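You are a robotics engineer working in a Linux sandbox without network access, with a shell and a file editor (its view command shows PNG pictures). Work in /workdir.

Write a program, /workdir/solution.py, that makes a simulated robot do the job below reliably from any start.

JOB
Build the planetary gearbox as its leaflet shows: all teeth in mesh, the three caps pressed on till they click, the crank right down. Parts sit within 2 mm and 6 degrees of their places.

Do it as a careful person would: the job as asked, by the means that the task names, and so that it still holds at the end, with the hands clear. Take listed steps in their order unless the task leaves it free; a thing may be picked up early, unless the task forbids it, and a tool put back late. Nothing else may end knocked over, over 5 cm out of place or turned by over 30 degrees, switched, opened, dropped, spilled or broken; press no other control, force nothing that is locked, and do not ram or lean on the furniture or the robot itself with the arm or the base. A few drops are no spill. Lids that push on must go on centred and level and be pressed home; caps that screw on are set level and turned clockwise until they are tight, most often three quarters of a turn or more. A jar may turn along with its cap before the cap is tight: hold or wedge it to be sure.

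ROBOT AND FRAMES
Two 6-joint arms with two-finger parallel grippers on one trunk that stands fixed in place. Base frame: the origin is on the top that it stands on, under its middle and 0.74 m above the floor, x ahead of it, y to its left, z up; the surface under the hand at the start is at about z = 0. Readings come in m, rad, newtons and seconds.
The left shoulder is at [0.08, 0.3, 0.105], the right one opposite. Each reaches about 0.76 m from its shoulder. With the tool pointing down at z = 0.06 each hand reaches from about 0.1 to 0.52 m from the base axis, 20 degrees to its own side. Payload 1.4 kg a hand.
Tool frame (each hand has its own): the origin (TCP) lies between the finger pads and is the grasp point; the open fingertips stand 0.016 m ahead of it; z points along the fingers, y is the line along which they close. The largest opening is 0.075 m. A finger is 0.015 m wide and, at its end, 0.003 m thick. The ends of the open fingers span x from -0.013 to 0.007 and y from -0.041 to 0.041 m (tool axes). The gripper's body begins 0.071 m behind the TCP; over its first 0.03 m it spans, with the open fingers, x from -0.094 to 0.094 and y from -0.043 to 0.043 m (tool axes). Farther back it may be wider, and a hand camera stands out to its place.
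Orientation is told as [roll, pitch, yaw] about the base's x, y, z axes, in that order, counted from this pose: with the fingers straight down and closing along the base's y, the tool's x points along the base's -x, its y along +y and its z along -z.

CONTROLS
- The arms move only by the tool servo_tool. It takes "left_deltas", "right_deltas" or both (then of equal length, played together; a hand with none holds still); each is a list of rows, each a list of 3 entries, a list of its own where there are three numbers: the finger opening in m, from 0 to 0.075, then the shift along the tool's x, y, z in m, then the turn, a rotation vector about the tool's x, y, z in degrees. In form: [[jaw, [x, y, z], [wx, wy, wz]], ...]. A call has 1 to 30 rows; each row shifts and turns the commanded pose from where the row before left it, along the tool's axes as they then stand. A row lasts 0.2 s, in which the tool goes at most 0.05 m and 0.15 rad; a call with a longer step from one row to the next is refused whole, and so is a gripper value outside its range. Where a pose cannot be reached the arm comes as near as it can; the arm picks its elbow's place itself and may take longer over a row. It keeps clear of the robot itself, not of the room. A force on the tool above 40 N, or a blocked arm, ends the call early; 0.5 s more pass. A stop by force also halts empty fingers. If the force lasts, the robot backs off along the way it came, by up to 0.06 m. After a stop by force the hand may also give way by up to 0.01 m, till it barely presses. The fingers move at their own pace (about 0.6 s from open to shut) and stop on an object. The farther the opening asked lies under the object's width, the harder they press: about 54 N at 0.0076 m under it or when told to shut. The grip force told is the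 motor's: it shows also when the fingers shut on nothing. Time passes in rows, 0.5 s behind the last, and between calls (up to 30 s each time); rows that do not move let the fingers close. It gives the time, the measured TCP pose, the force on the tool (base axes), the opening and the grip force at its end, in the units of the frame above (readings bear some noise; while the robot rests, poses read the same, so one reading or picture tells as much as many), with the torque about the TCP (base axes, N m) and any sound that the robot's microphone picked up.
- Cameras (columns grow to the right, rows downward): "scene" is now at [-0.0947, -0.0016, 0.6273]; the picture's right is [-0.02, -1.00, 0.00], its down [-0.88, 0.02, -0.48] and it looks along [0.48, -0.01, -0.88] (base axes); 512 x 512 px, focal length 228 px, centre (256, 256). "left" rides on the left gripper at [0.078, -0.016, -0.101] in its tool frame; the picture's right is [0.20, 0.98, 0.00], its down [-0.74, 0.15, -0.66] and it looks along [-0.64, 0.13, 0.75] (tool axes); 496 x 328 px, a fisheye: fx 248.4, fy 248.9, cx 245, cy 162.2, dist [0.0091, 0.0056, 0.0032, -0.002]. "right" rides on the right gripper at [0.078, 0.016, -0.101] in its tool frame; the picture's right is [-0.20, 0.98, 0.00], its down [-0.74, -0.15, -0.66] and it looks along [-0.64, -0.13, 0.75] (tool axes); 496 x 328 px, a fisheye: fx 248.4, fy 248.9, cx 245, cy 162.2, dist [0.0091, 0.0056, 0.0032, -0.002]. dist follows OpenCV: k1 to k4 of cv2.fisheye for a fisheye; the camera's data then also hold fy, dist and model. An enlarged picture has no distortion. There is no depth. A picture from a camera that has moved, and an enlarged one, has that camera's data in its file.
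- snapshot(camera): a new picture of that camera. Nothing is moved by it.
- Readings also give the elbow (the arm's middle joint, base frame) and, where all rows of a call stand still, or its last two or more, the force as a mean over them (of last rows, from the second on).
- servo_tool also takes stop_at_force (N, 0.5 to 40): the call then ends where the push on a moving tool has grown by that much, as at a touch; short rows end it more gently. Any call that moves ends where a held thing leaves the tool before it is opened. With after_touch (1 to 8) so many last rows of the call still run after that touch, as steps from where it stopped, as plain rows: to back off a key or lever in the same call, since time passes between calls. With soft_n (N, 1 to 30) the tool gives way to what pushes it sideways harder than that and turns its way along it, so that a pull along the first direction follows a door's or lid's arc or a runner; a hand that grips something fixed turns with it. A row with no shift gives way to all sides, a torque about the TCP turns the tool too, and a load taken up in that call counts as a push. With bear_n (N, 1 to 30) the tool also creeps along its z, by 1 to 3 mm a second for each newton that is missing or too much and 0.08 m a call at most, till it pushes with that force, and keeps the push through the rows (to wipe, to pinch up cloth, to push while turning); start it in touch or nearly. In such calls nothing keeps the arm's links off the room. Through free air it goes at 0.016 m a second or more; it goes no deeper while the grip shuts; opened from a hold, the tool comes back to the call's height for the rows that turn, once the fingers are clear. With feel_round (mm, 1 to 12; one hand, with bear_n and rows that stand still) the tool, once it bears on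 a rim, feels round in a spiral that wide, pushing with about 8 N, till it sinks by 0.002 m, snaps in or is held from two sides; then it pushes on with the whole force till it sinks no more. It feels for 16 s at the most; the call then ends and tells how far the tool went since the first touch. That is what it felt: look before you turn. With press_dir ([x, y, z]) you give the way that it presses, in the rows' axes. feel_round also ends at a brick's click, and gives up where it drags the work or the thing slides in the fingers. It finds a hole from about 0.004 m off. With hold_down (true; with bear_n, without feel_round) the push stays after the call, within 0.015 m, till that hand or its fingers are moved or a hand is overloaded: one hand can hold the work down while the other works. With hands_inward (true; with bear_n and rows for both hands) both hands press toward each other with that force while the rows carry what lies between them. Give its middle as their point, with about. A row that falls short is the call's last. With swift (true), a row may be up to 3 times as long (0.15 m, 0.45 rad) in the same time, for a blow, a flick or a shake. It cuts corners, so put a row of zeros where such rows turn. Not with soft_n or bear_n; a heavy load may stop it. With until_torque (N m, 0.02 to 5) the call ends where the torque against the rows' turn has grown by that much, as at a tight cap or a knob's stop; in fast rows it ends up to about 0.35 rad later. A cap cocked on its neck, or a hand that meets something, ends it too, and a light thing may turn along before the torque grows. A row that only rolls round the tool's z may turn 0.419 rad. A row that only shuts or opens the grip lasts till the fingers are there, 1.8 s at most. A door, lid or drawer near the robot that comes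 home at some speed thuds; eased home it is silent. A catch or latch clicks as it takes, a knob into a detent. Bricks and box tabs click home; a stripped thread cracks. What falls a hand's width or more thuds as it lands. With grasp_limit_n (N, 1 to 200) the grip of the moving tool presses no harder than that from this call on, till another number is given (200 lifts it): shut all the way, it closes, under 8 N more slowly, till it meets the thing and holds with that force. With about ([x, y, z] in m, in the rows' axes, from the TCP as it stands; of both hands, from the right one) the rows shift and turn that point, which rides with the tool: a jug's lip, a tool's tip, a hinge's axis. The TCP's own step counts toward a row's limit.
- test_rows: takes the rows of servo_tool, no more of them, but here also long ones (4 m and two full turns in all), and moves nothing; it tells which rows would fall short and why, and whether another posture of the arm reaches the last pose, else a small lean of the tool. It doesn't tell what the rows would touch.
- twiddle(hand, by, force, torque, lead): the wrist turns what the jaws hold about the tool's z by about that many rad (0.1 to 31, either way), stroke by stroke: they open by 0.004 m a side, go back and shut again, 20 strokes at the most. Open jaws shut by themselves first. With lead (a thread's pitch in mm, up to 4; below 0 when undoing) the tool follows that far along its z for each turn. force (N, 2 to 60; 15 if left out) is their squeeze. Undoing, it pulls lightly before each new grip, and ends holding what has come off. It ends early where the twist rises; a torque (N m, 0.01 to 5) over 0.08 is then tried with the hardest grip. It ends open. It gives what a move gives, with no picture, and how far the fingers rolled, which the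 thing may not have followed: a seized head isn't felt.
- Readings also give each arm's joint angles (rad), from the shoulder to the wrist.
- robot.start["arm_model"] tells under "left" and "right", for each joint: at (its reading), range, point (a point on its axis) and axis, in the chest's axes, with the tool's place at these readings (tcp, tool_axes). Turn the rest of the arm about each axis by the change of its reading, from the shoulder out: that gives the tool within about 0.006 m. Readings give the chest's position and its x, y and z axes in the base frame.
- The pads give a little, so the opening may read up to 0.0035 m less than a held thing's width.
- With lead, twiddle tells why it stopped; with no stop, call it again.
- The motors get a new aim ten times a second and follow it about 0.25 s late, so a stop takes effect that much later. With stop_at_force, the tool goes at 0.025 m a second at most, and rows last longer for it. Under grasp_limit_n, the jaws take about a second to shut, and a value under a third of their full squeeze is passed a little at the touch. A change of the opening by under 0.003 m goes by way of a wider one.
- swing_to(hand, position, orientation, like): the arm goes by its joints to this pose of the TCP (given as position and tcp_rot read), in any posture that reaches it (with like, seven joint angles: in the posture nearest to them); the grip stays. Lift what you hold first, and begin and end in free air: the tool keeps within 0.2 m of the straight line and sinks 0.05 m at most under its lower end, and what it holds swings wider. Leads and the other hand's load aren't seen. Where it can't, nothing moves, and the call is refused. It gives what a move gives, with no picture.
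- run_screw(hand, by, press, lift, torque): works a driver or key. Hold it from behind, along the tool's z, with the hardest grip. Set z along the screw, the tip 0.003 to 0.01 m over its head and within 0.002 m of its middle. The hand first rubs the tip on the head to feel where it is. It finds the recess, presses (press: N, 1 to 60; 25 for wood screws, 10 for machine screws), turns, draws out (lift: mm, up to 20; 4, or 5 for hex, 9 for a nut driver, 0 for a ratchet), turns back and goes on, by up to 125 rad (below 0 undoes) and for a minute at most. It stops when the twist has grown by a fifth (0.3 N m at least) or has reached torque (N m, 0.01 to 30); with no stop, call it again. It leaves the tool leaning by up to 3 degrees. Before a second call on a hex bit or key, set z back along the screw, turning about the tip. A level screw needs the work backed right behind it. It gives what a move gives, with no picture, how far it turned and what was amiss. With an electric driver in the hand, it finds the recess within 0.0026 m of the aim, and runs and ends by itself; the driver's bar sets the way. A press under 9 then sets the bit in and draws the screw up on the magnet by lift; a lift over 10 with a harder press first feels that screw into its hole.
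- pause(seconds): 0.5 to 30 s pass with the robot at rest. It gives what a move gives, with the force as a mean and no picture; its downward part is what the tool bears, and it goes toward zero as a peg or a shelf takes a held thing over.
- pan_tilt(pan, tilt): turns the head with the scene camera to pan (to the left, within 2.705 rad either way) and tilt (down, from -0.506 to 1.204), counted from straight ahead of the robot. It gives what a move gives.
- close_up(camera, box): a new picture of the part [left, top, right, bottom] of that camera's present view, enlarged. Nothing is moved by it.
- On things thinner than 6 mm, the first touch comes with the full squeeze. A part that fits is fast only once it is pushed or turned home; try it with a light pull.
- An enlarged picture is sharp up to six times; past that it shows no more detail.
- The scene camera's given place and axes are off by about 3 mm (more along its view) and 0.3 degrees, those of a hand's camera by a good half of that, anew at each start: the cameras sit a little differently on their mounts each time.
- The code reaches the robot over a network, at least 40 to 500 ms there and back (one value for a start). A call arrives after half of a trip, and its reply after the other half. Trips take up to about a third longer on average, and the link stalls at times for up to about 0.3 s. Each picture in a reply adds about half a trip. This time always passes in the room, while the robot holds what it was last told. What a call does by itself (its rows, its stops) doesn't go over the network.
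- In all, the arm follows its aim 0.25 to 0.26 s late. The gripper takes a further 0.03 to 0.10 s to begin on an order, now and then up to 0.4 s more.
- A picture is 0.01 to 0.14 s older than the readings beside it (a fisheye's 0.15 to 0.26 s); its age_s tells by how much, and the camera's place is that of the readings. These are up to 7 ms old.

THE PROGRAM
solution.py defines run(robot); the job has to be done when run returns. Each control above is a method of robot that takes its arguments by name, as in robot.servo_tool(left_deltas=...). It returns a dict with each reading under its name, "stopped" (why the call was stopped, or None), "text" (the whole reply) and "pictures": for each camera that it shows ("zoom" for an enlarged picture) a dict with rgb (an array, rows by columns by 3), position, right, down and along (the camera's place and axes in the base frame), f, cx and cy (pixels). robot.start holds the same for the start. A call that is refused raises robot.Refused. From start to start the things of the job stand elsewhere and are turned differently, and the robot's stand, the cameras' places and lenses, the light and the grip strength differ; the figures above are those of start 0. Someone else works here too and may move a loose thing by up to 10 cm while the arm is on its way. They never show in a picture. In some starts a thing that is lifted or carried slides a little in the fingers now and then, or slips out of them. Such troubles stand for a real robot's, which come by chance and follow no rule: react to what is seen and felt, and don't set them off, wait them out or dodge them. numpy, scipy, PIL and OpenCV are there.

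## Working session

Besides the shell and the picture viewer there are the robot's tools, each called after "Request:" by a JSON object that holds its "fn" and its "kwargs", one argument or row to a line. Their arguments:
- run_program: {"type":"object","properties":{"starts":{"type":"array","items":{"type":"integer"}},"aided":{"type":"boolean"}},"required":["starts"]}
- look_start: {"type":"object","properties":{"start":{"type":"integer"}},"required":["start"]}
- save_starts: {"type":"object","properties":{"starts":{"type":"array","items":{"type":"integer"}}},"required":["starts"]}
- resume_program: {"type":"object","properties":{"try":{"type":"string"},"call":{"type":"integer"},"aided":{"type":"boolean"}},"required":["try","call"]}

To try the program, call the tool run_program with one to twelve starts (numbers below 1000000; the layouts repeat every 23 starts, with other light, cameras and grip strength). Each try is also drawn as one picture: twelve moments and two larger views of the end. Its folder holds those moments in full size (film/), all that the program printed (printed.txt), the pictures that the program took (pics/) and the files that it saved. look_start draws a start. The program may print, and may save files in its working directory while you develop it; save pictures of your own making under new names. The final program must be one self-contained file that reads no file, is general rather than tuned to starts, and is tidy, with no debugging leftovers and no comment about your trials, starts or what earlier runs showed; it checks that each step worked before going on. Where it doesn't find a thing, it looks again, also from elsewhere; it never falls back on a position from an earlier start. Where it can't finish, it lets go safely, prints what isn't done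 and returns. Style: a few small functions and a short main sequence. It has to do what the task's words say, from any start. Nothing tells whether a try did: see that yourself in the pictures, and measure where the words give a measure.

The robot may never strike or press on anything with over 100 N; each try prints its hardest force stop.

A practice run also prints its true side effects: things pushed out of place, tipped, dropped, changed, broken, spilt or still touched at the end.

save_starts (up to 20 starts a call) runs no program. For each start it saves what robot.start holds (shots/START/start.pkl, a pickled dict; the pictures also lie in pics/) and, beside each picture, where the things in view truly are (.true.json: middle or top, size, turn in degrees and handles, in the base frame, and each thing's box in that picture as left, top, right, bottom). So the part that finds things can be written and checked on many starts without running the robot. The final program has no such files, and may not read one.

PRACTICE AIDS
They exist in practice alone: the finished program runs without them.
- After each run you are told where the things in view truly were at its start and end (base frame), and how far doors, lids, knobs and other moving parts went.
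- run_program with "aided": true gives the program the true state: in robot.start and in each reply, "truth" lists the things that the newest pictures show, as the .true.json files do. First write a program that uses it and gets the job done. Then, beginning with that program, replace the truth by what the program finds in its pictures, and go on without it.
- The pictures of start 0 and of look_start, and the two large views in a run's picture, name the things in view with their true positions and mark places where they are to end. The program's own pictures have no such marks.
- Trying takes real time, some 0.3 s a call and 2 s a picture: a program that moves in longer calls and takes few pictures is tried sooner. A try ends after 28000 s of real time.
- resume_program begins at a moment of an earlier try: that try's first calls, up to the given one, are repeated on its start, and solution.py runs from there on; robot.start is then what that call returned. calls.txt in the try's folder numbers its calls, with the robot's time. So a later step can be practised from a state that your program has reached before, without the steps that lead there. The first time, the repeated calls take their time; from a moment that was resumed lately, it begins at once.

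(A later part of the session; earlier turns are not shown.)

```bash
cd /workdir; cat runs/013_start*/dev.txt | cut -c1-200
```

```text
fingers True
fingers True
0 bearing
  take right [ 244.0 -184.3   17.3] tilt 0 lean 0 off [-0.2 -0.7  0.4 -0.9  0.5  0.1] bias [ 0.8  0.4  1.8 -0.7  0.0 -0.6] t38 cpu12
   hover #9 [-0.5  1.6  5.4] [-2.5 -1.9  0.8] F [-0.1 -0.9 -0.9] lag [  3   0 -12  12  -5  -2] gap 20.4 s 0.57 0.72
   hover #11 [0.0 0.0 5.7] [-0.4  0.1 -0.1] F [-0.5 -0.9 -1.5] lag [-6  5 -5 10 10  6] gap 20.4 s 0.62 0.72
   lower #13 [1.3 0.0 3.5] [ 0.2 -0.2  0.2] F [-0.4  2.1  1.2] lag [ -3  -8  20 -12  10   8] gap 20.4 s 0.58 0.49
   lower #15 [1.6 0.1 3.1] [ 0.4 -0.5 -0.4] F [-0.5 -0.1  5.4] lag [  3  18  13  -8  -6 -12] gap 20.4 s 0.59 0.71
   lower #17 [ 1.4 -0.0  3.3] [ 0.2 -0.3 -1.4] F [1.3 0.0 6.1] lag [  4  27  20 -16   0   8] gap 20.4 s 0.60 0.71
   lower #19 [ 1.1 -0.2  3.6] [ 0.0 -0.2 -0.6] F [0.2 1.1 8.0] lag [  5  26  30 -30   1  12] gap 20.4 s 0.61 0.71
   lower #21 [ 1.3 -0.2  3.3] [ 0.1 -0.5 -0.9] F [1.3 1.7 9.9] lag [  6  25  38 -39   2  13] gap 20.4 s 0.61 0.72
   sits #23 [ 0.4 -0.0  2.1] [-0.2 -5.0  1.9] F [ 0.2  0.1 -0.8] lag [  0 -16  -7   9   2   0] gap 75.0 s 0.47 0.72
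0 bearing
  take right [160.2  29.2  11.6] tilt 3 lean 0 off [ 0.2  1.2 -0.3  0.5 -0.6  0.3] bias [ 2.3 -3.3  0.6 -0.3  1.0 -0.0] t100 cpu15
   hover #34 [ 1.0 -0.2  5.3] [-0.1  0.0 -0.6] F [ 0.0 -0.6 -0.2] lag [ -1 -14  -3  -1   6  -1] gap 20.4 s 0.62 0.72
   hover #36 [ 0.2 -2.0  3.6] [-0.4  0.2  0.3] F [0.3 1.0 1.0] lag [ 3 -5  1  7 -1 -1] gap 20.4 s 0.67 0.72
   hover #38 [-0.1  0.1  4.9] [ 0.1 -0.0  0.1] F [-0.8 -1.3 -0.6] lag [  4 -10  -6  -2  -6  -4] gap 20.4 s 0.62 0.71
   lower #40 [0.2 2.1 3.3] [ 0.6 -0.1  0.6] F [ 0.8 -0.1  3.6] lag [ 0 15 11 -3  1 -4] gap 20.4 s 0.62 0.69
   lower #42 [0.2 2.1 3.3] [ 0.6 -0.2  0.6] F [-0.3 -0.2  4.6] lag [ -3  21  18  -8  -1 -10] gap 20.4 s 0.62 0.70
   lower #44 [0.2 2.1 3.2] [ 0.7 -0.1 -0.5] F [-1.6 -0.7  6.5] lag [ -3  24  25 -18   1 -14] gap 20.4 s 0.62 0.69
   lower #46 [0.3 2.0 3.3] [ 0.7 -0.1  0.1] F [0.1 2.0 8.2] lag [  1  27  28 -23  -2   9] gap 20.4 s 0.62 0.69
   lower #48 [0.3 2.0 3.2] [ 0.9 -0.1 -0.1] F [-0.5  0.9  9.1] lag [  0  30  30 -30  -5  -2] gap 20.4 s 0.62 0.70
   sits #50 [0.5 1.8 1.8] [10.5 -3.7  2.4] F [-0.7 -0.5 -0.5] lag [ 0 -4 -4  4  0  0] gap 74.8 s 0.53 0.67
0 bearing
  take right [161.4  31.3   7.9] tilt 11 lean 10 off [ 0.2  1.2 -0.5  0.7 -0.5  0.4] bias [ 1.8 -4.9  3.2 -1.3 -0.3  0.4] t189 cpu19
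   hover #61 [-0.3 -1.5  6.8] [1.8 2.7 1.2] F [ 0.1  1.6 -1.8] lag [ -5 -10  -1  -4   5  -3] gap 20.6 s 0.69 0.78
   hover #63 [1.3 1.3 3.6] [ 1.0 -0.3 -0.0] F [ 0.3  1.2 -0.1] lag [  2 -16   6  -4  -4   0] gap 20.6 s 0.68 0.73
   hover #65 [0.3 0.7 5.5] [-0.0 -0.1  0.3] F [-0.5 -0.2 -0.8] lag [  3 -10   9  -5  -2  -4] gap 20.6 s 0.66 0.73
   hover #67 [-1.1 -0.4  4.7] [-0.3  0.3  0.6] F [ 0.4 -0.6 -1.2] lag [ 1 -9 -3 -1  2 -2] gap 20.6 s 0.68 0.73
   hover #69 [-1.6 -1.5  3.4] [-0.4  0.2  0.3] F [-0.6  1.6  0.3] lag [ -1 -17   7  -1  -1  -4] gap 20.6 s 0.65 0.74
   hover #71 [ 1.2 -0.2  3.8] [ 0.1 -0.1 -0.1] F [0.9 2.1 0.2] lag [  0 -11   4   1   1  -2] gap 20.6 s 0.68 0.76
   lower #73 [ 1.0 -1.0  3.4] [-0.2  0.1 -0.4] F [0.1 0.9 3.7] lag [  3  13  13 -14   7   0] gap 20.6 s 0.70 0.77
   lower #75 [ 1.0 -1.1  3.2] [ 0.0 -0.2 -0.6] F [ 1.1 -0.9  4.2] lag [  5  18  28 -32  -2   6] gap 20.6 s 0.66 0.75
   lower #77 [ 0.9 -1.2  3.1] [ 0.1 -0.3 -1.0] F [-0.3 -0.5  3.6] lag [  7  27  24 -30   5   9] gap 20.6 s 0.66 0.75
   lower #79 [ 0.4 -1.8  3.5] [-0.7  0.4  0.5] F [1.7 1.5 6.8] lag [  7  27  28 -38   4   6] gap 20.6 s 0.71 0.73
   sits #81 [-0.0  0.3  0.1] [ 0.1 -0.1 -0.1] F [-1.0 -3.1  0.0] lag [ 2  2  5  0  0 -2] gap 75.0 s 0.78 0.73
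1 ring gear
TROUBLE the ring gear is gone
fingers True
fingers True
0 bearing
  take right [ 229.8 -421.5   17.9] tilt 0 lean 0 off [-0.7 -0.3  0.2 -0.4  1.7  0.4] bias [ 1.3  3.0  1.2 -1.6  0.4 -0.4] t30 cpu11
TROUBLE the bearing is not where it was
```

```bash
cd /workdir && ls -la . src dev tools runs && cat tools/build.sh
```

```text
.:
total 164
drwxr-xr-x 11 agent agent  4096 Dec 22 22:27 .
drwxr-xr-x 22 root  root   4096 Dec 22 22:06 ..
-rw-r--r--  1 agent agent 54923 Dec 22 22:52 core.py
drwxr-xr-x  2 agent agent  4096 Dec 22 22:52 dev
drwxr-xr-x  2 agent agent  4096 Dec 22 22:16 geo
drwxr-xr-x  2 agent agent  4096 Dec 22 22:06 pics
drwxr-xr-x 27 agent agent  4096 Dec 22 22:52 runs
drwxr-xr-x 14 agent agent  4096 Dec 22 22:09 shots
-rw-r--r--  1 agent agent 57638 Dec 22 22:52 solution.py
drwxr-xr-x  2 agent agent  4096 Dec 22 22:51 src
drwxr-xr-x  3 agent agent  4096 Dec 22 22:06 start0
drwxr-xr-x  2 agent agent  4096 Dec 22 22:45 tmp
drwxr-xr-x  2 agent agent  4096 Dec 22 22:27 tools

dev:
total 108
drwxr-xr-x  2 agent agent 4096 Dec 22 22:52 .
drwxr-xr-x 11 agent agent 4096 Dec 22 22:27 ..
-rw-r--r--  1 agent agent 1121 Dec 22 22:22 armchar.py
-rw-r--r--  1 agent agent 1176 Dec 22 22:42 armchar2.py
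-rw-r--r--  1 agent agent 1458 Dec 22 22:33 char2.py
-rw-r--r--  1 agent agent 1482 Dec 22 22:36 char2a.py
-rw-r--r--  1 agent agent 1231 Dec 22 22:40 char3.py
-rw-r--r--  1 agent agent 1494 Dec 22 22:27 collect.py
-rw-r--r--  1 agent agent 1451 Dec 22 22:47 common.py
-rw-r--r--  1 agent agent 3701 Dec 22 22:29 geo2.py
-rw-r--r--  1 agent agent 1984 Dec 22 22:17 geo_base.py
-rw-r--r--  1 agent agent 2515 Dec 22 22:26 geo_finger.py
-rw-r--r--  1 agent agent 4531 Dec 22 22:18 geo_parts.py
-rw-r--r--  1 agent agent 1224 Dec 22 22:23 j.py
-rw-r--r--  1 agent agent  992 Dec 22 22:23 kin.py
-rw-r--r--  1 agent agent 2128 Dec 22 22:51 log.py
-rw-r--r--  1 agent agent  583 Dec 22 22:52 run1.py
-rw-r--r--  1 agent agent  419 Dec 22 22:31 stitch.py
-rw-r--r--  1 agent agent  844 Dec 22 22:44 t1.py
-rw-r--r--  1 agent agent  772 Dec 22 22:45 t2.py
-rw-r--r--  1 agent agent  624 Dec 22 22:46 t3.py
-rw-r--r--  1 agent agent  778 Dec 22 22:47 t4.py
-rw-r--r--  1 agent agent 1058 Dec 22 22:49 t5.py
-rw-r--r--  1 agent agent  317 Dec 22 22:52 t6.py
-rw-r--r--  1 agent agent 6991 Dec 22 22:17 vis.py

runs:
total 108
drwxr-xr-x 27 agent agent 4096 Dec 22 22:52 .
drwxr-xr-x 11 agent agent 4096 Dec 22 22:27 ..
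drwxr-xr-x  4 agent agent 4096 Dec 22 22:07 001_start0
drwxr-xr-x  4 agent agent 4096 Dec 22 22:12 003_start0
drwxr-xr-x  4 agent agent 4096 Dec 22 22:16 004_start5
drwxr-xr-x  4 agent agent 4096 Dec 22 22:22 005_start2
drwxr-xr-x  4 agent agent 4096 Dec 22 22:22 005_start5
drwxr-xr-x  4 agent agent 4096 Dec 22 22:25 006_start8
drwxr-xr-x  4 agent agent 4096 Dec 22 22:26 007_start7
drwxr-xr-x  4 agent agent 4096 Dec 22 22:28 008_start23
drwxr-xr-x  4 agent agent 4096 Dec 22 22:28 008_start24
drwxr-xr-x  4 agent agent 4096 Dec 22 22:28 008_start26
drwxr-xr-x  4 agent agent 4096 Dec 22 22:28 008_start27
drwxr-xr-x  4 agent agent 4096 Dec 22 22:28 008_start29
drwxr-xr-x  4 agent agent 4096 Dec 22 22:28 008_start31
drwxr-xr-x  4 agent agent 4096 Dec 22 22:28 008_start32
drwxr-xr-x  4 agent agent 4096 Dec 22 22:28 008_start33
drwxr-xr-x  4 agent agent 4096 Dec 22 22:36 009_start2
drwxr-xr-x  4 agent agent 4096 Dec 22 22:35 009_start7
drwxr-xr-x  4 agent agent 4096 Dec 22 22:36 009_start8
drwxr-xr-x  4 agent agent 4096 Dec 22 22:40 010_start2
drwxr-xr-x  4 agent agent 4096 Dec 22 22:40 010_start8
drwxr-xr-x  4 agent agent 4096 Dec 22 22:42 011_start2
drwxr-xr-x  4 agent agent 4096 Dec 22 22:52 012_start1
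drwxr-xr-x  4 agent agent 4096 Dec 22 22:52 012_start6
drwxr-xr-x  4 agent agent 4096 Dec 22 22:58 013_start1
drwxr-xr-x  4 agent agent 4096 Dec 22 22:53 013_start6

src:
total 84
drwxr-xr-x  2 agent agent 4096 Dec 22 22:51 .
drwxr-xr-x 11 agent agent 4096 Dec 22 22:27 ..
-rw-r--r--  1 agent agent 1615 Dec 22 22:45 10_geometry.py
-rw-r--r--  1 agent agent 7774 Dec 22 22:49 20_meshes.py
-rw-r--r--  1 agent agent 2524 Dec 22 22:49 25_kinds.py
-rw-r--r--  1 agent agent 5337 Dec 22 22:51 30_vision.py
-rw-r--r--  1 agent agent 4631 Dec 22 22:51 35_find.py
-rw-r--r--  1 agent agent 1934 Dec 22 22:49 50_kinematics.py
-rw-r--r--  1 agent agent 8453 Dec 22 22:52 55_arm.py
-rw-r--r--  1 agent agent 7602 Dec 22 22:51 60_bench.py
-rw-r--r--  1 agent agent 1986 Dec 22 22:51 65_steps.py
-rw-r--r--  1 agent agent 6149 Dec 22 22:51 70_plan.py
-rw-r--r--  1 agent agent 6898 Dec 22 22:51 80_skills.py

tools:
total 16
drwxr-xr-x  2 agent agent 4096 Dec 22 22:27 .
drwxr-xr-x 11 agent agent 4096 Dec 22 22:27 ..
-rwxr-xr-x  1 agent agent  316 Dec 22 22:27 build.sh
-rw-r--r--  1 agent agent  662 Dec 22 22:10 mont.py
#!/bin/bash
cd /workdir
python3 - "$@" <<'PY'
import glob,sys
core='\n\n'.join(open(f).read() for f in sorted(glob.glob('src/*.py')))
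open('core.py','w').write(core)
open('solution.py','w').write('\n\n'.join([core]+[open(f).read() for f in sys.argv[1:]]))
compile(open('solution.py').read(),'solution.py','exec')
PY
```

```bash
cd /workdir && cat src/10_geometry.py src/20_meshes.py src/25_kinds.py
```

```text
"""Builds the planetary gearbox of the leaflet, steering each part home by the hand cameras."""
from collections import namedtuple

import cv2
import numpy as np
from numpy.linalg import inv, norm, solve
from scipy.spatial import KDTree
from scipy.spatial.transform import Rotation

MM, DEG, TAU = 1e-3, np.pi / 180, 2 * np.pi
UP = np.array([0.0, 0.0, 1.0])


class Trouble(Exception):
    """A step did not go as planned."""


# ---------------------------------------------------------------- poses (4 x 4 matrices)

def frame(p=(0, 0, 0), R=np.eye(3)):
    T = np.eye(4)
    T[:3, :3], T[:3, 3] = R, p
    return T


def turn(vector):
    return frame(R=cv2.Rodrigues(np.array(vector, float))[0])


def rx(a):
    return turn((a, 0, 0))


def ry(a):
    return turn((0, a, 0))


def rz(a):
    return turn((0, 0, a))


def raised(T, height):
    return frame(height * UP) @ T


def apply(T, points):
    return np.asarray(points) @ T[:3, :3].T + T[:3, 3]


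def twist(T):
    return np.r_[T[:3, 3], Rotation.from_matrix(T[:3, :3]).as_rotvec()]


def untwist(v):
    return frame(v[:3]) @ turn(v[3:])


def between(A, B):
    """Shift and turn from A to B, in the outer axes."""
    return np.r_[B[:3, 3] - A[:3, 3], twist(B @ inv(A))[3:]]


def moved(T, step):
    return frame(T[:3, 3] + step[:3], (turn(step[3:]) @ T)[:3, :3])


def tilt(T):
    return np.arccos(np.clip(T[2, 2], -1, 1))


def yaw(T):
    return np.arctan2(T[1, 0] - T[0, 1], T[0, 0] + T[1, 1])


def wrap(a, period=TAU):
    return (a + period / 2) % period - period / 2


def unit(v):
    return v / (norm(v, axis=-1, keepdims=True) + 1e-18)
# ---------------------------------------------------------------- meshes

class Mesh:
    """A surface of quads, made of lofts: stacks of closed outlines with equally many corners."""

    def __init__(self, lofts, creases=True):
        quads, edges, nv, nq = [], [], 0, 0
        for m, n, _ in map(np.shape, lofts):
            v, q = nv + np.arange(m * n).reshape(m, n), nq + np.arange((m - 1) * n).reshape(m - 1, n)
            w = np.roll(v, -1, 1)
            quads.append(np.stack([v[:-1], w[:-1], w[1:], v[1:]], -1).reshape(-1, 4))
            edges.append(np.stack([v[1:-1], w[1:-1], q[:-1], q[1:]], -1).reshape(-1, 4))
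            edges.append(np.stack([v[:-1], v[1:], q, np.roll(q, 1, 1)], -1).reshape(-1, 4))
            nv, nq = nv + v.size, nq + q.size
        self.vertices = np.vstack([L.reshape(-1, 3) for L in lofts])
        self.edges, self.quads = np.vstack(edges), self.vertices[np.vstack(quads)]
        across = np.cross(self.quads[:, 2] - self.quads[:, 0], self.quads[:, 3] - self.quads[:, 1])
        self.middles, self.normals, self.areas = self.quads.mean(1), unit(across), norm(across, axis=1)
        self.sharp = creases & ((self.normals[self.edges[:, 2]] * self.normals[self.edges[:, 3]]).sum(1) < 0.6)

    def scatter(self, count):
        """Points spread over the surface."""
        chance = np.random.default_rng(0)
        a, b, c, d = chance.choice(self.quads, count, p=self.areas / self.areas.sum()).transpose(1, 0, 2)
        s, t = chance.random((2, count, 1))
        return (a + s * (b - a)) * (1 - t) + (d + s * (c - d)) * t

    def facing(self, T):
        """Which quads face the camera; T is the mesh's pose in the camera's axes."""
        return ((inv(T)[:3, 3] - self.middles) * self.normals).sum(1) > 0

    def hides(self, T, points):
        """Which of the points (camera axes) lie behind the mesh."""
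        front = self.facing(T)
        quads, normals = apply(T, self.quads[front]), self.normals[front] @ T[:3, :3].T
        near = (points - 0.4 * MM * unit(points)).astype(np.float32)
        hidden = near @ normals.T.astype(np.float32) < np.float32((quads.mean(1) * normals).sum(1) - 0.03 * MM)
        for i in range(4):
            hidden &= near @ unit(np.cross(quads[:, i], quads[:, i - 1])).T.astype(np.float32) >= 0
        return hidden.any(1)

    def outline(self, pose, view, others=(), count=700):
        """Points (mesh axes) on the edges that a view shows, their normals in the picture and their spacing."""
        T = view.inverse @ pose
        left, right = self.facing(T)[self.edges[:, 2:]].T
        ends = view.project(pose, self.vertices)[self.edges[:, :2]]
        inside = ((ends.max(1) > 0) & (ends.min(1) < len(view.rgb))).all(1) & view.covers(ends, -1500).all(1)
        shown = ((left != right) | (left & self.sharp)) & inside
        along = ends[shown, 1] - ends[shown, 0]
        way = np.r_[0, np.cumsum(norm(along, axis=1))]
        spacing = max(1.5, way[-1] / count)
        i, t = np.divmod(np.interp(np.arange(0.5, way[-1], spacing), way, np.arange(len(way))), 1)
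        i = i.astype(int)
        first, last = self.vertices[self.edges[shown, :2][i].T]
        points, rim = first + t[:, None] * (last - first), (left != right)[shown][i]
        uv = view.project(pose, points)
        keep = view.covers(uv, 5)
        for mesh, where in [(self, pose), *others]:
            keep[keep] = ~mesh.hides(view.inverse @ where, apply(T, points[keep]))
        keep &= rim | (KDTree(uv[keep & rim]).query(uv)[0] > 3.5)
        return points[keep], unit(along[i[keep]])[:, ::-1] * (1, -1), spacing


def arc(radius, first, last, count, at=(0, 0)):
    angles = np.linspace(first, last, count) * DEG
    return radius * np.c_[np.cos(angles), np.sin(angles)] + at


def loft(sections):
    """Sections are (outline, height), in millimetres."""
    return np.array([np.c_[xy, np.full(len(xy), z)] for xy, z in sections]) * MM


def lathe(profile, sides=48, at=(0, 0)):
    return loft([(arc(r, 0, 360, sides + 1, at)[:-1], z) for r, z in profile])


def solid(*sections):
    (bottom, low), (top, high) = sections[0], sections[-1]
    return loft([(0 * bottom + bottom.mean(0), low), *sections, (0 * top + top.mean(0), high)])


def mirrored(*half):
    return np.vstack([np.multiply(half, (1.0, -1.0)), half[::-1]])


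def around(piece, count, first=0.0):
    return [apply(rz(first + k * TAU / count), piece) for k in range(count)]


def teeth(count, full, thin, low):
    full, thin = mirrored(*full), mirrored(*thin)
    return around(solid((thin, low), (full, low + 1.85), (full, low + 12.15), (thin, low + 14)), count)


def base_mesh():
    plate = np.vstack([arc(14.1, 0, 90, 9, (57.9, 57.9)) @ rz(-k * TAU / 4)[:2, :2] for k in range(4)])
    seat = lathe([(15, 8.5), (14.45, 8.5), (14.45, 11.3), (11.45, 11.3), (11.45, 8.5), (11, 8.5)])
    post = lathe([(9, 8.5), (8, 8.5), (8, 16), (5, 16), (5, 30), (4.33, 31), (3.4, 31), (3.4, 43.6), (2.43, 45),
                  (0, 45)], 24, (33.75, 0))
    ledge, wall, lip = (mirrored((a, 9), (b, 9)) for a, b in ((55.9, 62.4), (62.4, 67), (63.95, 67)))
    return Mesh([solid((plate, 2.1), (plate, 8.5)), seat, *around(post, 3, TAU / 4),
                 *around(solid((ledge, 8.5), (ledge, 16)), 3, -TAU / 4),
                 *around(solid((wall, 8.5), (wall, 19.8), (lip, 22.1)), 3, -TAU / 4)])


def bearing_mesh():
    return Mesh([lathe([(5, 0), (11, 0), (11, 7), (9.3, 7), (9.3, 6.95), (6.5, 6.95), (6.5, 7), (4.2, 7), (4.2, 0),
                        (5, 0)])])


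def ring_mesh():
    return Mesh([lathe([(57, 0), (62, 0), (62, 14), (55.84, 14), (55.84, 0), (57, 0)], 84),
                 *teeth(42, [(51.15, 0.93), (55.8, 3.39)], [(52.3, 0.34), (55.8, 1.3)], 0)])


def planet_mesh():
    return Mesh([lathe([(7, 0), (15.63, 0), (15.63, 14), (5.8, 14), (5.8, 0), (7, 0)], 30),
                 *teeth(15, [(15.3, 2), (18.15, 2.03), (20.95, 0.58)], [(15.3, 0.66), (17.35, 0.63), (19.65, 0.22)], 0)])


def sun_mesh():
    return Mesh([lathe([(0, 0), (2.7, 0), (3.7, 1), (3.7, 6.8), (11.88, 6.8), (11.88, 20.8), (9, 20.8), (9, 40.7),
                        (8, 42.1), (0, 42.1)], 36),
                 lathe([(7.1, 42.1), (6.94, 42.1), (6.94, 52), (5.44, 54), (0, 54)], 6),
                 *teeth(12, [(11.6, 1.76), (14.46, 2.01), (17.24, 0.54)], [(11.6, 0.6), (14, 0.58), (15.97, 0.19)], 6.8)])


def carrier_mesh():
    third = np.vstack([arc(9, 0, 180, 13, (0, 51.9)), arc(18, 120, 180, 9)])
    shape = np.vstack([third @ rz(-k * TAU / 3)[:2, :2] for k in range(3)])
    return Mesh([solid((shape, 0), (shape, 4.5)), lathe([(10, 4.5), (9.45, 4.5), (9.45, 0)]),
                 *around(lathe([(4.5, 4.5), (3.8, 4.5), (3.8, 0)], 24, (33.75, 0)), 3, TAU / 4)])


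def cap_mesh():
    return Mesh([lathe([(0, 9.5), (3.85, 9.5), (3.85, 0), (8, 0), (8, 13), (0, 13)])])


def crank_mesh():
    shape = np.vstack([arc(9, -85.2, 85.2, 17, (48, 0)), arc(13, 85.2, 274.8, 25)])
    return Mesh([solid((shape, 0), (shape, 9.4)), lathe([(8, 9.4), (7.5, 9.4), (7.5, 0)], 6),
                 lathe([(6.65, 9.4), (7.94, 30.1), (6.56, 32.3), (0, 32.3)], 32, (48, 0))])


# Sections of a finger in the tool's axes (mm): z, front, back, inner face, outer face in front and at the back.
FINGER = np.array([[-71, 6.5, -80, 4, 25, 15], [-43.3, 6.5, -55.7, 2.66, 21.24, 12], [-9.7, 6.6, -26.4, 0.6, 7.23, 6.5],
                   [13.7, 6.6, -5.5, -0.14, 3.29, 2.8], [15.2, 6.6, -3.75, 0.05, 2.65, 2.4],
                   [15.7, 4.15, -2.85, 0.26, 1.8, 1.8]])


def finger_mesh(gap):
    one = solid(*[(np.array([(back, inner), (front, inner), (front, thick), (back, thin)]) + (0, gap / 2 / MM), z)
                  for z, front, back, inner, thick, thin in FINGER])
    return Mesh([one, one[:, ::-1] * (1, -1, 1)], creases=False)
# ---------------------------------------------------------------- kinds of part

# Where the pads meet a part (mm), the heading of the hand, how far the tips reach past that point, and the width.
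Pinch = namedtuple("Pinch", "point heading depth width")


def pinches(point, count, depth, width, headings=(0,), first=0.0):
    angles = first + np.arange(count) * TAU / count
    return [Pinch(apply(rz(a), point), a + h * DEG, depth, width) for a in angles for h in headings]


class Kind:
    """Shape and colour of a part, how often it repeats in a turn, and where it may be held."""

    def __init__(self, name, mesh, colour, repeats, holds, most_tilt=90, peg=0.0, rest_tilt=0.0):
        self.name, self.mesh, self.colour, self.repeats, self.holds = name, mesh, colour, repeats, holds
        self.most_tilt, self.peg, self.rest_tilt = most_tilt, peg, rest_tilt
        self.points = self.painted = mesh.scatter(2500)
        self.middle = self.points.mean(0)
        self.radius = norm(self.points - self.middle, axis=1).max()

    def spins(self, step):
        """Turns about its axis that look different."""
        if not self.repeats:
            return [0.0]
        return np.linspace(0, TAU / self.repeats, max(3, round(TAU / self.repeats / step)), endpoint=False)


BASE = Kind("base", base_mesh(), "dark", 1, [], 0)
BEARING = Kind("bearing", bearing_mesh(), "red", 0, pinches((0, 0, 5.3), 24, 1.9, 22), peg=18 * MM)
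RING = Kind("ring gear", ring_mesh(), "pale", 42, pinches((56.6, 0, 9.5), 21, 4.5, 10.8, (90, -90), TAU / 84), 30)
PLANET = Kind("planet gear", planet_mesh(), "orange", 15, pinches((0, 0, 10.5), 30, 3.5, 41.5, (90,)))
SUN = Kind("sun gear", sun_mesh(), "yellow", 6, pinches((0, 0, 37), 36, 5, 18), 110, rest_tilt=28 * DEG)
CARRIER = Kind("carrier", carrier_mesh(), "pale", 3, pinches((0, 27, 2.3), 3, 2, 18, (90, -90)), 50, 19 * MM)
CAP = Kind("cap", cap_mesh(), "red", 0, pinches((0, 0, 8.5), 24, 4.5, 16), 180)
CRANK = Kind("crank", crank_mesh(), "blue", 1, pinches((0, 0, 5.3), 2, 3.3, 26), 180)
BEARING.painted = lathe([(r, 7) for r in np.linspace(6.5, 9.3, 6)], 120).reshape(-1, 3)


class Part:
    """A part where it was last seen. Its floor is the height on which it is known to lie flat, if any."""

    def __init__(self, kind, pose, floor=None):
        self.kind, self.pose, self.floor = kind, pose, floor

    @property
    def points(self):
        return apply(self.pose, self.kind.points)

    @property
    def middle(self):
        return apply(self.pose, self.kind.middle)
```

```bash
cd /workdir && cat src/30_vision.py src/35_find.py
```

```text
# ---------------------------------------------------------------- fitting meshes to pictures

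Fit = namedtuple("Fit", "pose score evidence")


def camera_pose(picture):
    axes = np.c_[picture["right"], picture["down"], picture["along"]]
    return frame(picture["position"], Rotation.from_matrix(axes).as_matrix())


def hues(rgb):
    """Logarithms of red over green and of green over blue."""
    return -np.diff(np.log(rgb + np.float32(4)), axis=-1)


class View:
    """A picture without distortion, with its camera's pose and colour cast."""

    def __init__(self, picture, pose, cast=0.0):
        self.rgb, self.pose, self.cast = picture["rgb"].astype(np.float32), pose, cast
        self.f, self.centre = picture["f"], np.array([picture["cx"], picture["cy"]]) - 0.5

    @property
    def inverse(self):
        return inv(self.pose)

    def pixels(self, seen):
        return self.centre + self.f * seen[..., :2] / np.maximum(seen[..., 2:], MM)

    def project(self, pose, points):
        return self.pixels(apply(self.inverse @ pose, points))

    def covers(self, uv, margin=0):
        return ((uv >= margin) & (uv <= len(self.rgb) - 1 - margin)).all(-1)

    def sample(self, uv):
        return cv2.remap(self.rgb, uv.astype(np.float32), None, cv2.INTER_CUBIC, borderMode=cv2.BORDER_REPLICATE)

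    def edges_near(self, uv, normals, reach):
        """Offsets along the normals and strengths of the three clearest colour steps near each pixel."""
        steps = np.arange(-reach - 2, reach + 2.1, 0.5)
        line, aside = uv[:, None] + steps[:, None] * normals[:, None], normals[:, None, ::-1] * (1, -1)
        colour = sum(self.sample(line + k * aside) for k in (-1, 0, 1))
        slope = norm(colour[:, 4:] + colour[:, 3:-1] - colour[:, 1:-3] - colour[:, :-4], axis=2) / 9
        a, b, c = slope[:, :-2], slope[:, 1:-1], slope[:, 2:]
        peaks = b * ((b >= a) & (b > c) & (b > 3) & (b > 0.25 * b.max(1, keepdims=True)))
        offsets = steps[3:-3] + 0.25 * (a - c) / np.minimum(a - 2 * b + c, -1e-3)
        best = np.argsort(-peaks, 1)[:, :3]
        return np.take_along_axis(offsets, best, 1), np.take_along_axis(peaks, best, 1)


class Match:
    """A mesh's edges in one view, paired with the colour steps near them."""

    def __init__(self, view, pose, points, normals, reach):
        self.view, self.points, self.normals, self.uv = view, points, normals, view.project(pose, points)
        self.offsets, self.strengths = view.edges_near(self.uv, normals, reach)

    def equations(self, pose, spread):
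        """For each point: its motion with the pose, how many pixels it is off, and its weight."""
        T = self.view.inverse @ pose
        seen = apply(T, self.points)
        misses = self.offsets - ((self.view.pixels(seen) - self.uv) * self.normals).sum(1, keepdims=True)
        weights = np.minimum(self.strengths / 15, 1) * np.maximum(1 - (misses / spread)**2, 0)**2
        slant = (self.normals * seen[:, :2]).sum(1) / seen[:, 2]
        shift = self.view.f / seen[:, 2:] * np.c_[self.normals, -slant] @ T[:3, :3]
        return np.c_[shift, np.cross(self.points, shift), misses[np.arange(len(seen)), weights.argmax(1)], weights.max(1)]


def fit(mesh, guess, views, others=(), reaches=(10, 5, 3, 2), doubt=(0.02, 0.02, 0.02, 0.2, 0.2, 0.2)):
    """The pose near the guess at which the mesh's edges lie on those in the views, and how well (0 to 1)."""
    pose, prior = guess, np.diag(1 / np.square(doubt))
    for k, reach in enumerate(reaches):
        if k % 2 == 0:
            outlines = [(view, *mesh.outline(pose, view, others)) for view in views]
        matches = [Match(view, pose, points, normals, reach) for view, points, normals, _ in outlines if len(points) > 15]
        if not matches:
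            return Fit(guess, 0.0, -np.inf)
        for spread in reach * np.array([1.8, 1.4, 1.1, 0.9, 0.75]):
            rows = np.vstack([match.equations(pose, spread) for match in matches])
            J, miss, weight = rows[:, :6], rows[:, 6], rows[:, 7] / spread**2
            step = solve(J.T * weight @ J + prior, J.T @ (weight * miss) + prior @ twist(inv(pose) @ guess))
            pose = pose @ untwist(step)
    score, length = rows[:, 7].mean(), sum(len(points) * spacing for _, points, _, spacing in outlines)
    return Fit(pose, score, (score - 0.45) * length)


def slide(mesh, guess, view, others, distance):
    """The guess shifted across the view, by up to a distance, to where most of its edges meet colour steps."""
    points, normals, _ = mesh.outline(guess, view, others, 400)
    depth = (view.inverse @ guess)[2, 3]
    cell = max(2.0, view.f * distance / depth / 20)
    size = int(len(view.rgb) / cell)
    small = cv2.resize(view.rgb, (size, size), interpolation=cv2.INTER_AREA)
    slopes = np.stack([cv2.Sobel(small, -1, 1, 0), cv2.Sobel(small, -1, 0, 1)], -1)
    slopes = np.pad(slopes / np.sqrt((slopes**2).sum((2, 3), keepdims=True) + 60**2), [(21, 21)] * 2 + [(0, 0)] * 2)
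    shifts = np.mgrid[-20:21, -20:21].reshape(2, -1).T
    cells = (view.project(guess, points) * size / len(view.rgb)).astype(int) + 21 + shifts[:, None]
    votes = (np.einsum("spcd,pd->spc", slopes[cells[..., 1], cells[..., 0]], np.float32(normals))**2).sum((1, 2))
    return frame(view.pose[:3, :2] @ shifts[votes.argmax()] * cell * depth / view.f) @ guess
# ---------------------------------------------------------------- finding parts

LIT_WOOD, SHADED_WOOD = np.array([0.185, 0.31]), np.array([0.22, 0.37])
TABLE_CORNER, TABLE_SIZE = np.array([-0.1, -0.78]), (700, 1360)


def colour_cast(rgb, wood=LIT_WOOD):
    """A camera's colour cast, from the wood of the table in one of its pictures."""
    found, hue = hues(rgb[::3, ::3]).reshape(-1, 2), wood
    for radius in (0.2, 0.15, 0.1, 0.1):
        hue = np.median(np.vstack([hue, found[norm(found - hue, axis=1) < radius]]), axis=0)
    return hue - wood


class Plan:
    """A view laid onto the table's plane, one cell a millimetre."""

    def __init__(self, view):
        self.view = view
        cells = np.dstack([*np.indices(TABLE_SIZE), np.zeros(TABLE_SIZE)]) * MM + (*TABLE_CORNER, 0)
        uv = view.project(frame(), cells)
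        rgb = cv2.GaussianBlur(view.sample(uv).clip(0), None, 0.6)
        a, b = (hues(rgb) - view.cast).transpose(2, 0, 1)
        self.seen = view.covers(uv) & (rgb.sum(2) > 3)
        wood = (abs(a - 0.2) < 0.09) & (abs(b - 0.37) < 0.2) & self.seen
        grey, light = (abs(a) < 0.11) & (abs(b) < 0.18), rgb[..., 1] / np.median(np.r_[150, rgb[wood, 1]])
        self.masks = {"wood": wood, "dark": grey & (light < 0.7), "pale": grey & (light > 0.6),
                      "red": (a > 0.5) & (b < 0.6 * a), "orange": (a > 0.35) & (b > 0.6 * a) & (b < 2 * a),
                      "yellow": (b > 0.7) & (b > 2.6 * a), "blue": (a < -0.15) & (b < -0.2)}

    def blobs(self, kind):
        """Patches of a kind's colour and about its size: where they are, and the mask around them."""
        cell = kind.radius / 12
        _, labels, boxes, _ = cv2.connectedComponentsWithStats(np.uint8(self.masks[kind.colour] & self.seen))
        mask = np.float32(boxes[:, 2:4].max(1) * MM < 4.4 * kind.radius)[labels]
        mask = np.pad(cv2.resize(mask, None, fx=MM / cell, fy=MM / cell, interpolation=cv2.INTER_AREA), 30)
        swell = cv2.GaussianBlur(mask, None, 8.5)
        peaks = np.argwhere((swell > 0.04) & (swell == cv2.dilate(swell, np.ones((13, 13)))))
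        return [(TABLE_CORNER + (np.array([i, j]) - 29.5) * cell, mask[i - 28:i + 29, j - 28:j + 29]) for i, j in peaks]


def attitudes(kind):
    """Ways in which a part may lie, the upright ones first."""
    upright = [rz(a) for a in kind.spins(10 * DEG)]
    tilts = [t * DEG for t in (15, 30, 50, 70, 90, 110, 135, 160) if t <= kind.most_tilt]
    toppled = [rz(a) @ rx(t) @ rz(s - a) for t in tilts for a in np.arange(18) * TAU / 18 for s in kind.spins(20 * DEG)]
    return upright, toppled + [R @ rx(np.pi) for R in upright if kind.most_tilt == 180]


def shadow(points, eye):
    """Where the rays from a camera through the points meet the table."""
    return eye[:2] + (points[:, :2] - eye[:2]) * (eye[2] / (eye[2] - points[:, 2:]))


def cover(kind, attitude, floor, eye, spot, mask):
    """How well a part's silhouette can be shifted to cover a blob (0 to 1), and the pose at which it does."""
    cell = kind.radius / 12
    pose = raised(attitude, floor - (kind.points @ attitude[2, :3]).min())
    points = apply(pose, kind.painted)
    middle = points.mean(0)
    shift = spot + (eye[:2] - spot) * middle[2] / eye[2] - middle[:2]
    shape = np.zeros((45, 45), np.float32)
    shape[tuple(((shadow(points + (*shift, 0), eye) - spot) / cell + 22.5).astype(int).clip(0, 44).T)] = 1
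    shared = cv2.matchTemplate(mask, shape, cv2.TM_CCORR)
    nearby = cv2.matchTemplate(mask, cv2.dilate(shape, None, iterations=3), cv2.TM_CCORR)
    _, share, _, (j, i) = cv2.minMaxLoc(shared / (shape.sum() + nearby - shared))
    return share, frame((*(shift + cell * np.array([i - 6, j - 6])), 0)) @ pose


def find(kind, plan, others=(), floor=0.0):
    """Every part of a kind that a view shows, the surest first."""
    found, eye, (upright, toppled) = [], plan.view.pose[:3, 3], attitudes(kind)
    for blob in plan.blobs(kind):
        fits = []
        for group, lean, favour in ((upright, 0.02, 1.25), (toppled, 0.3, 1)):
            covers = sorted((cover(kind, R, floor, eye, *blob) for R in group), key=lambda c: -c[0])
            for share, guess in [c for c in covers[:10] if c[0] > 0.45]:
                result = fit(kind.mesh, guess, [plan.view], others, doubt=(0.01, 0.01, 0.01, lean, lean, 0.3))
                fits.append(result._replace(evidence=result.evidence * share * favour))
            if not covers or covers[0][0] < 0.3:
                break
        found += [best for best in sorted(fits, key=lambda f: -f.evidence)[:1] if best.score > 0.5]
    return sorted(found, key=lambda f: -f.evidence)
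```

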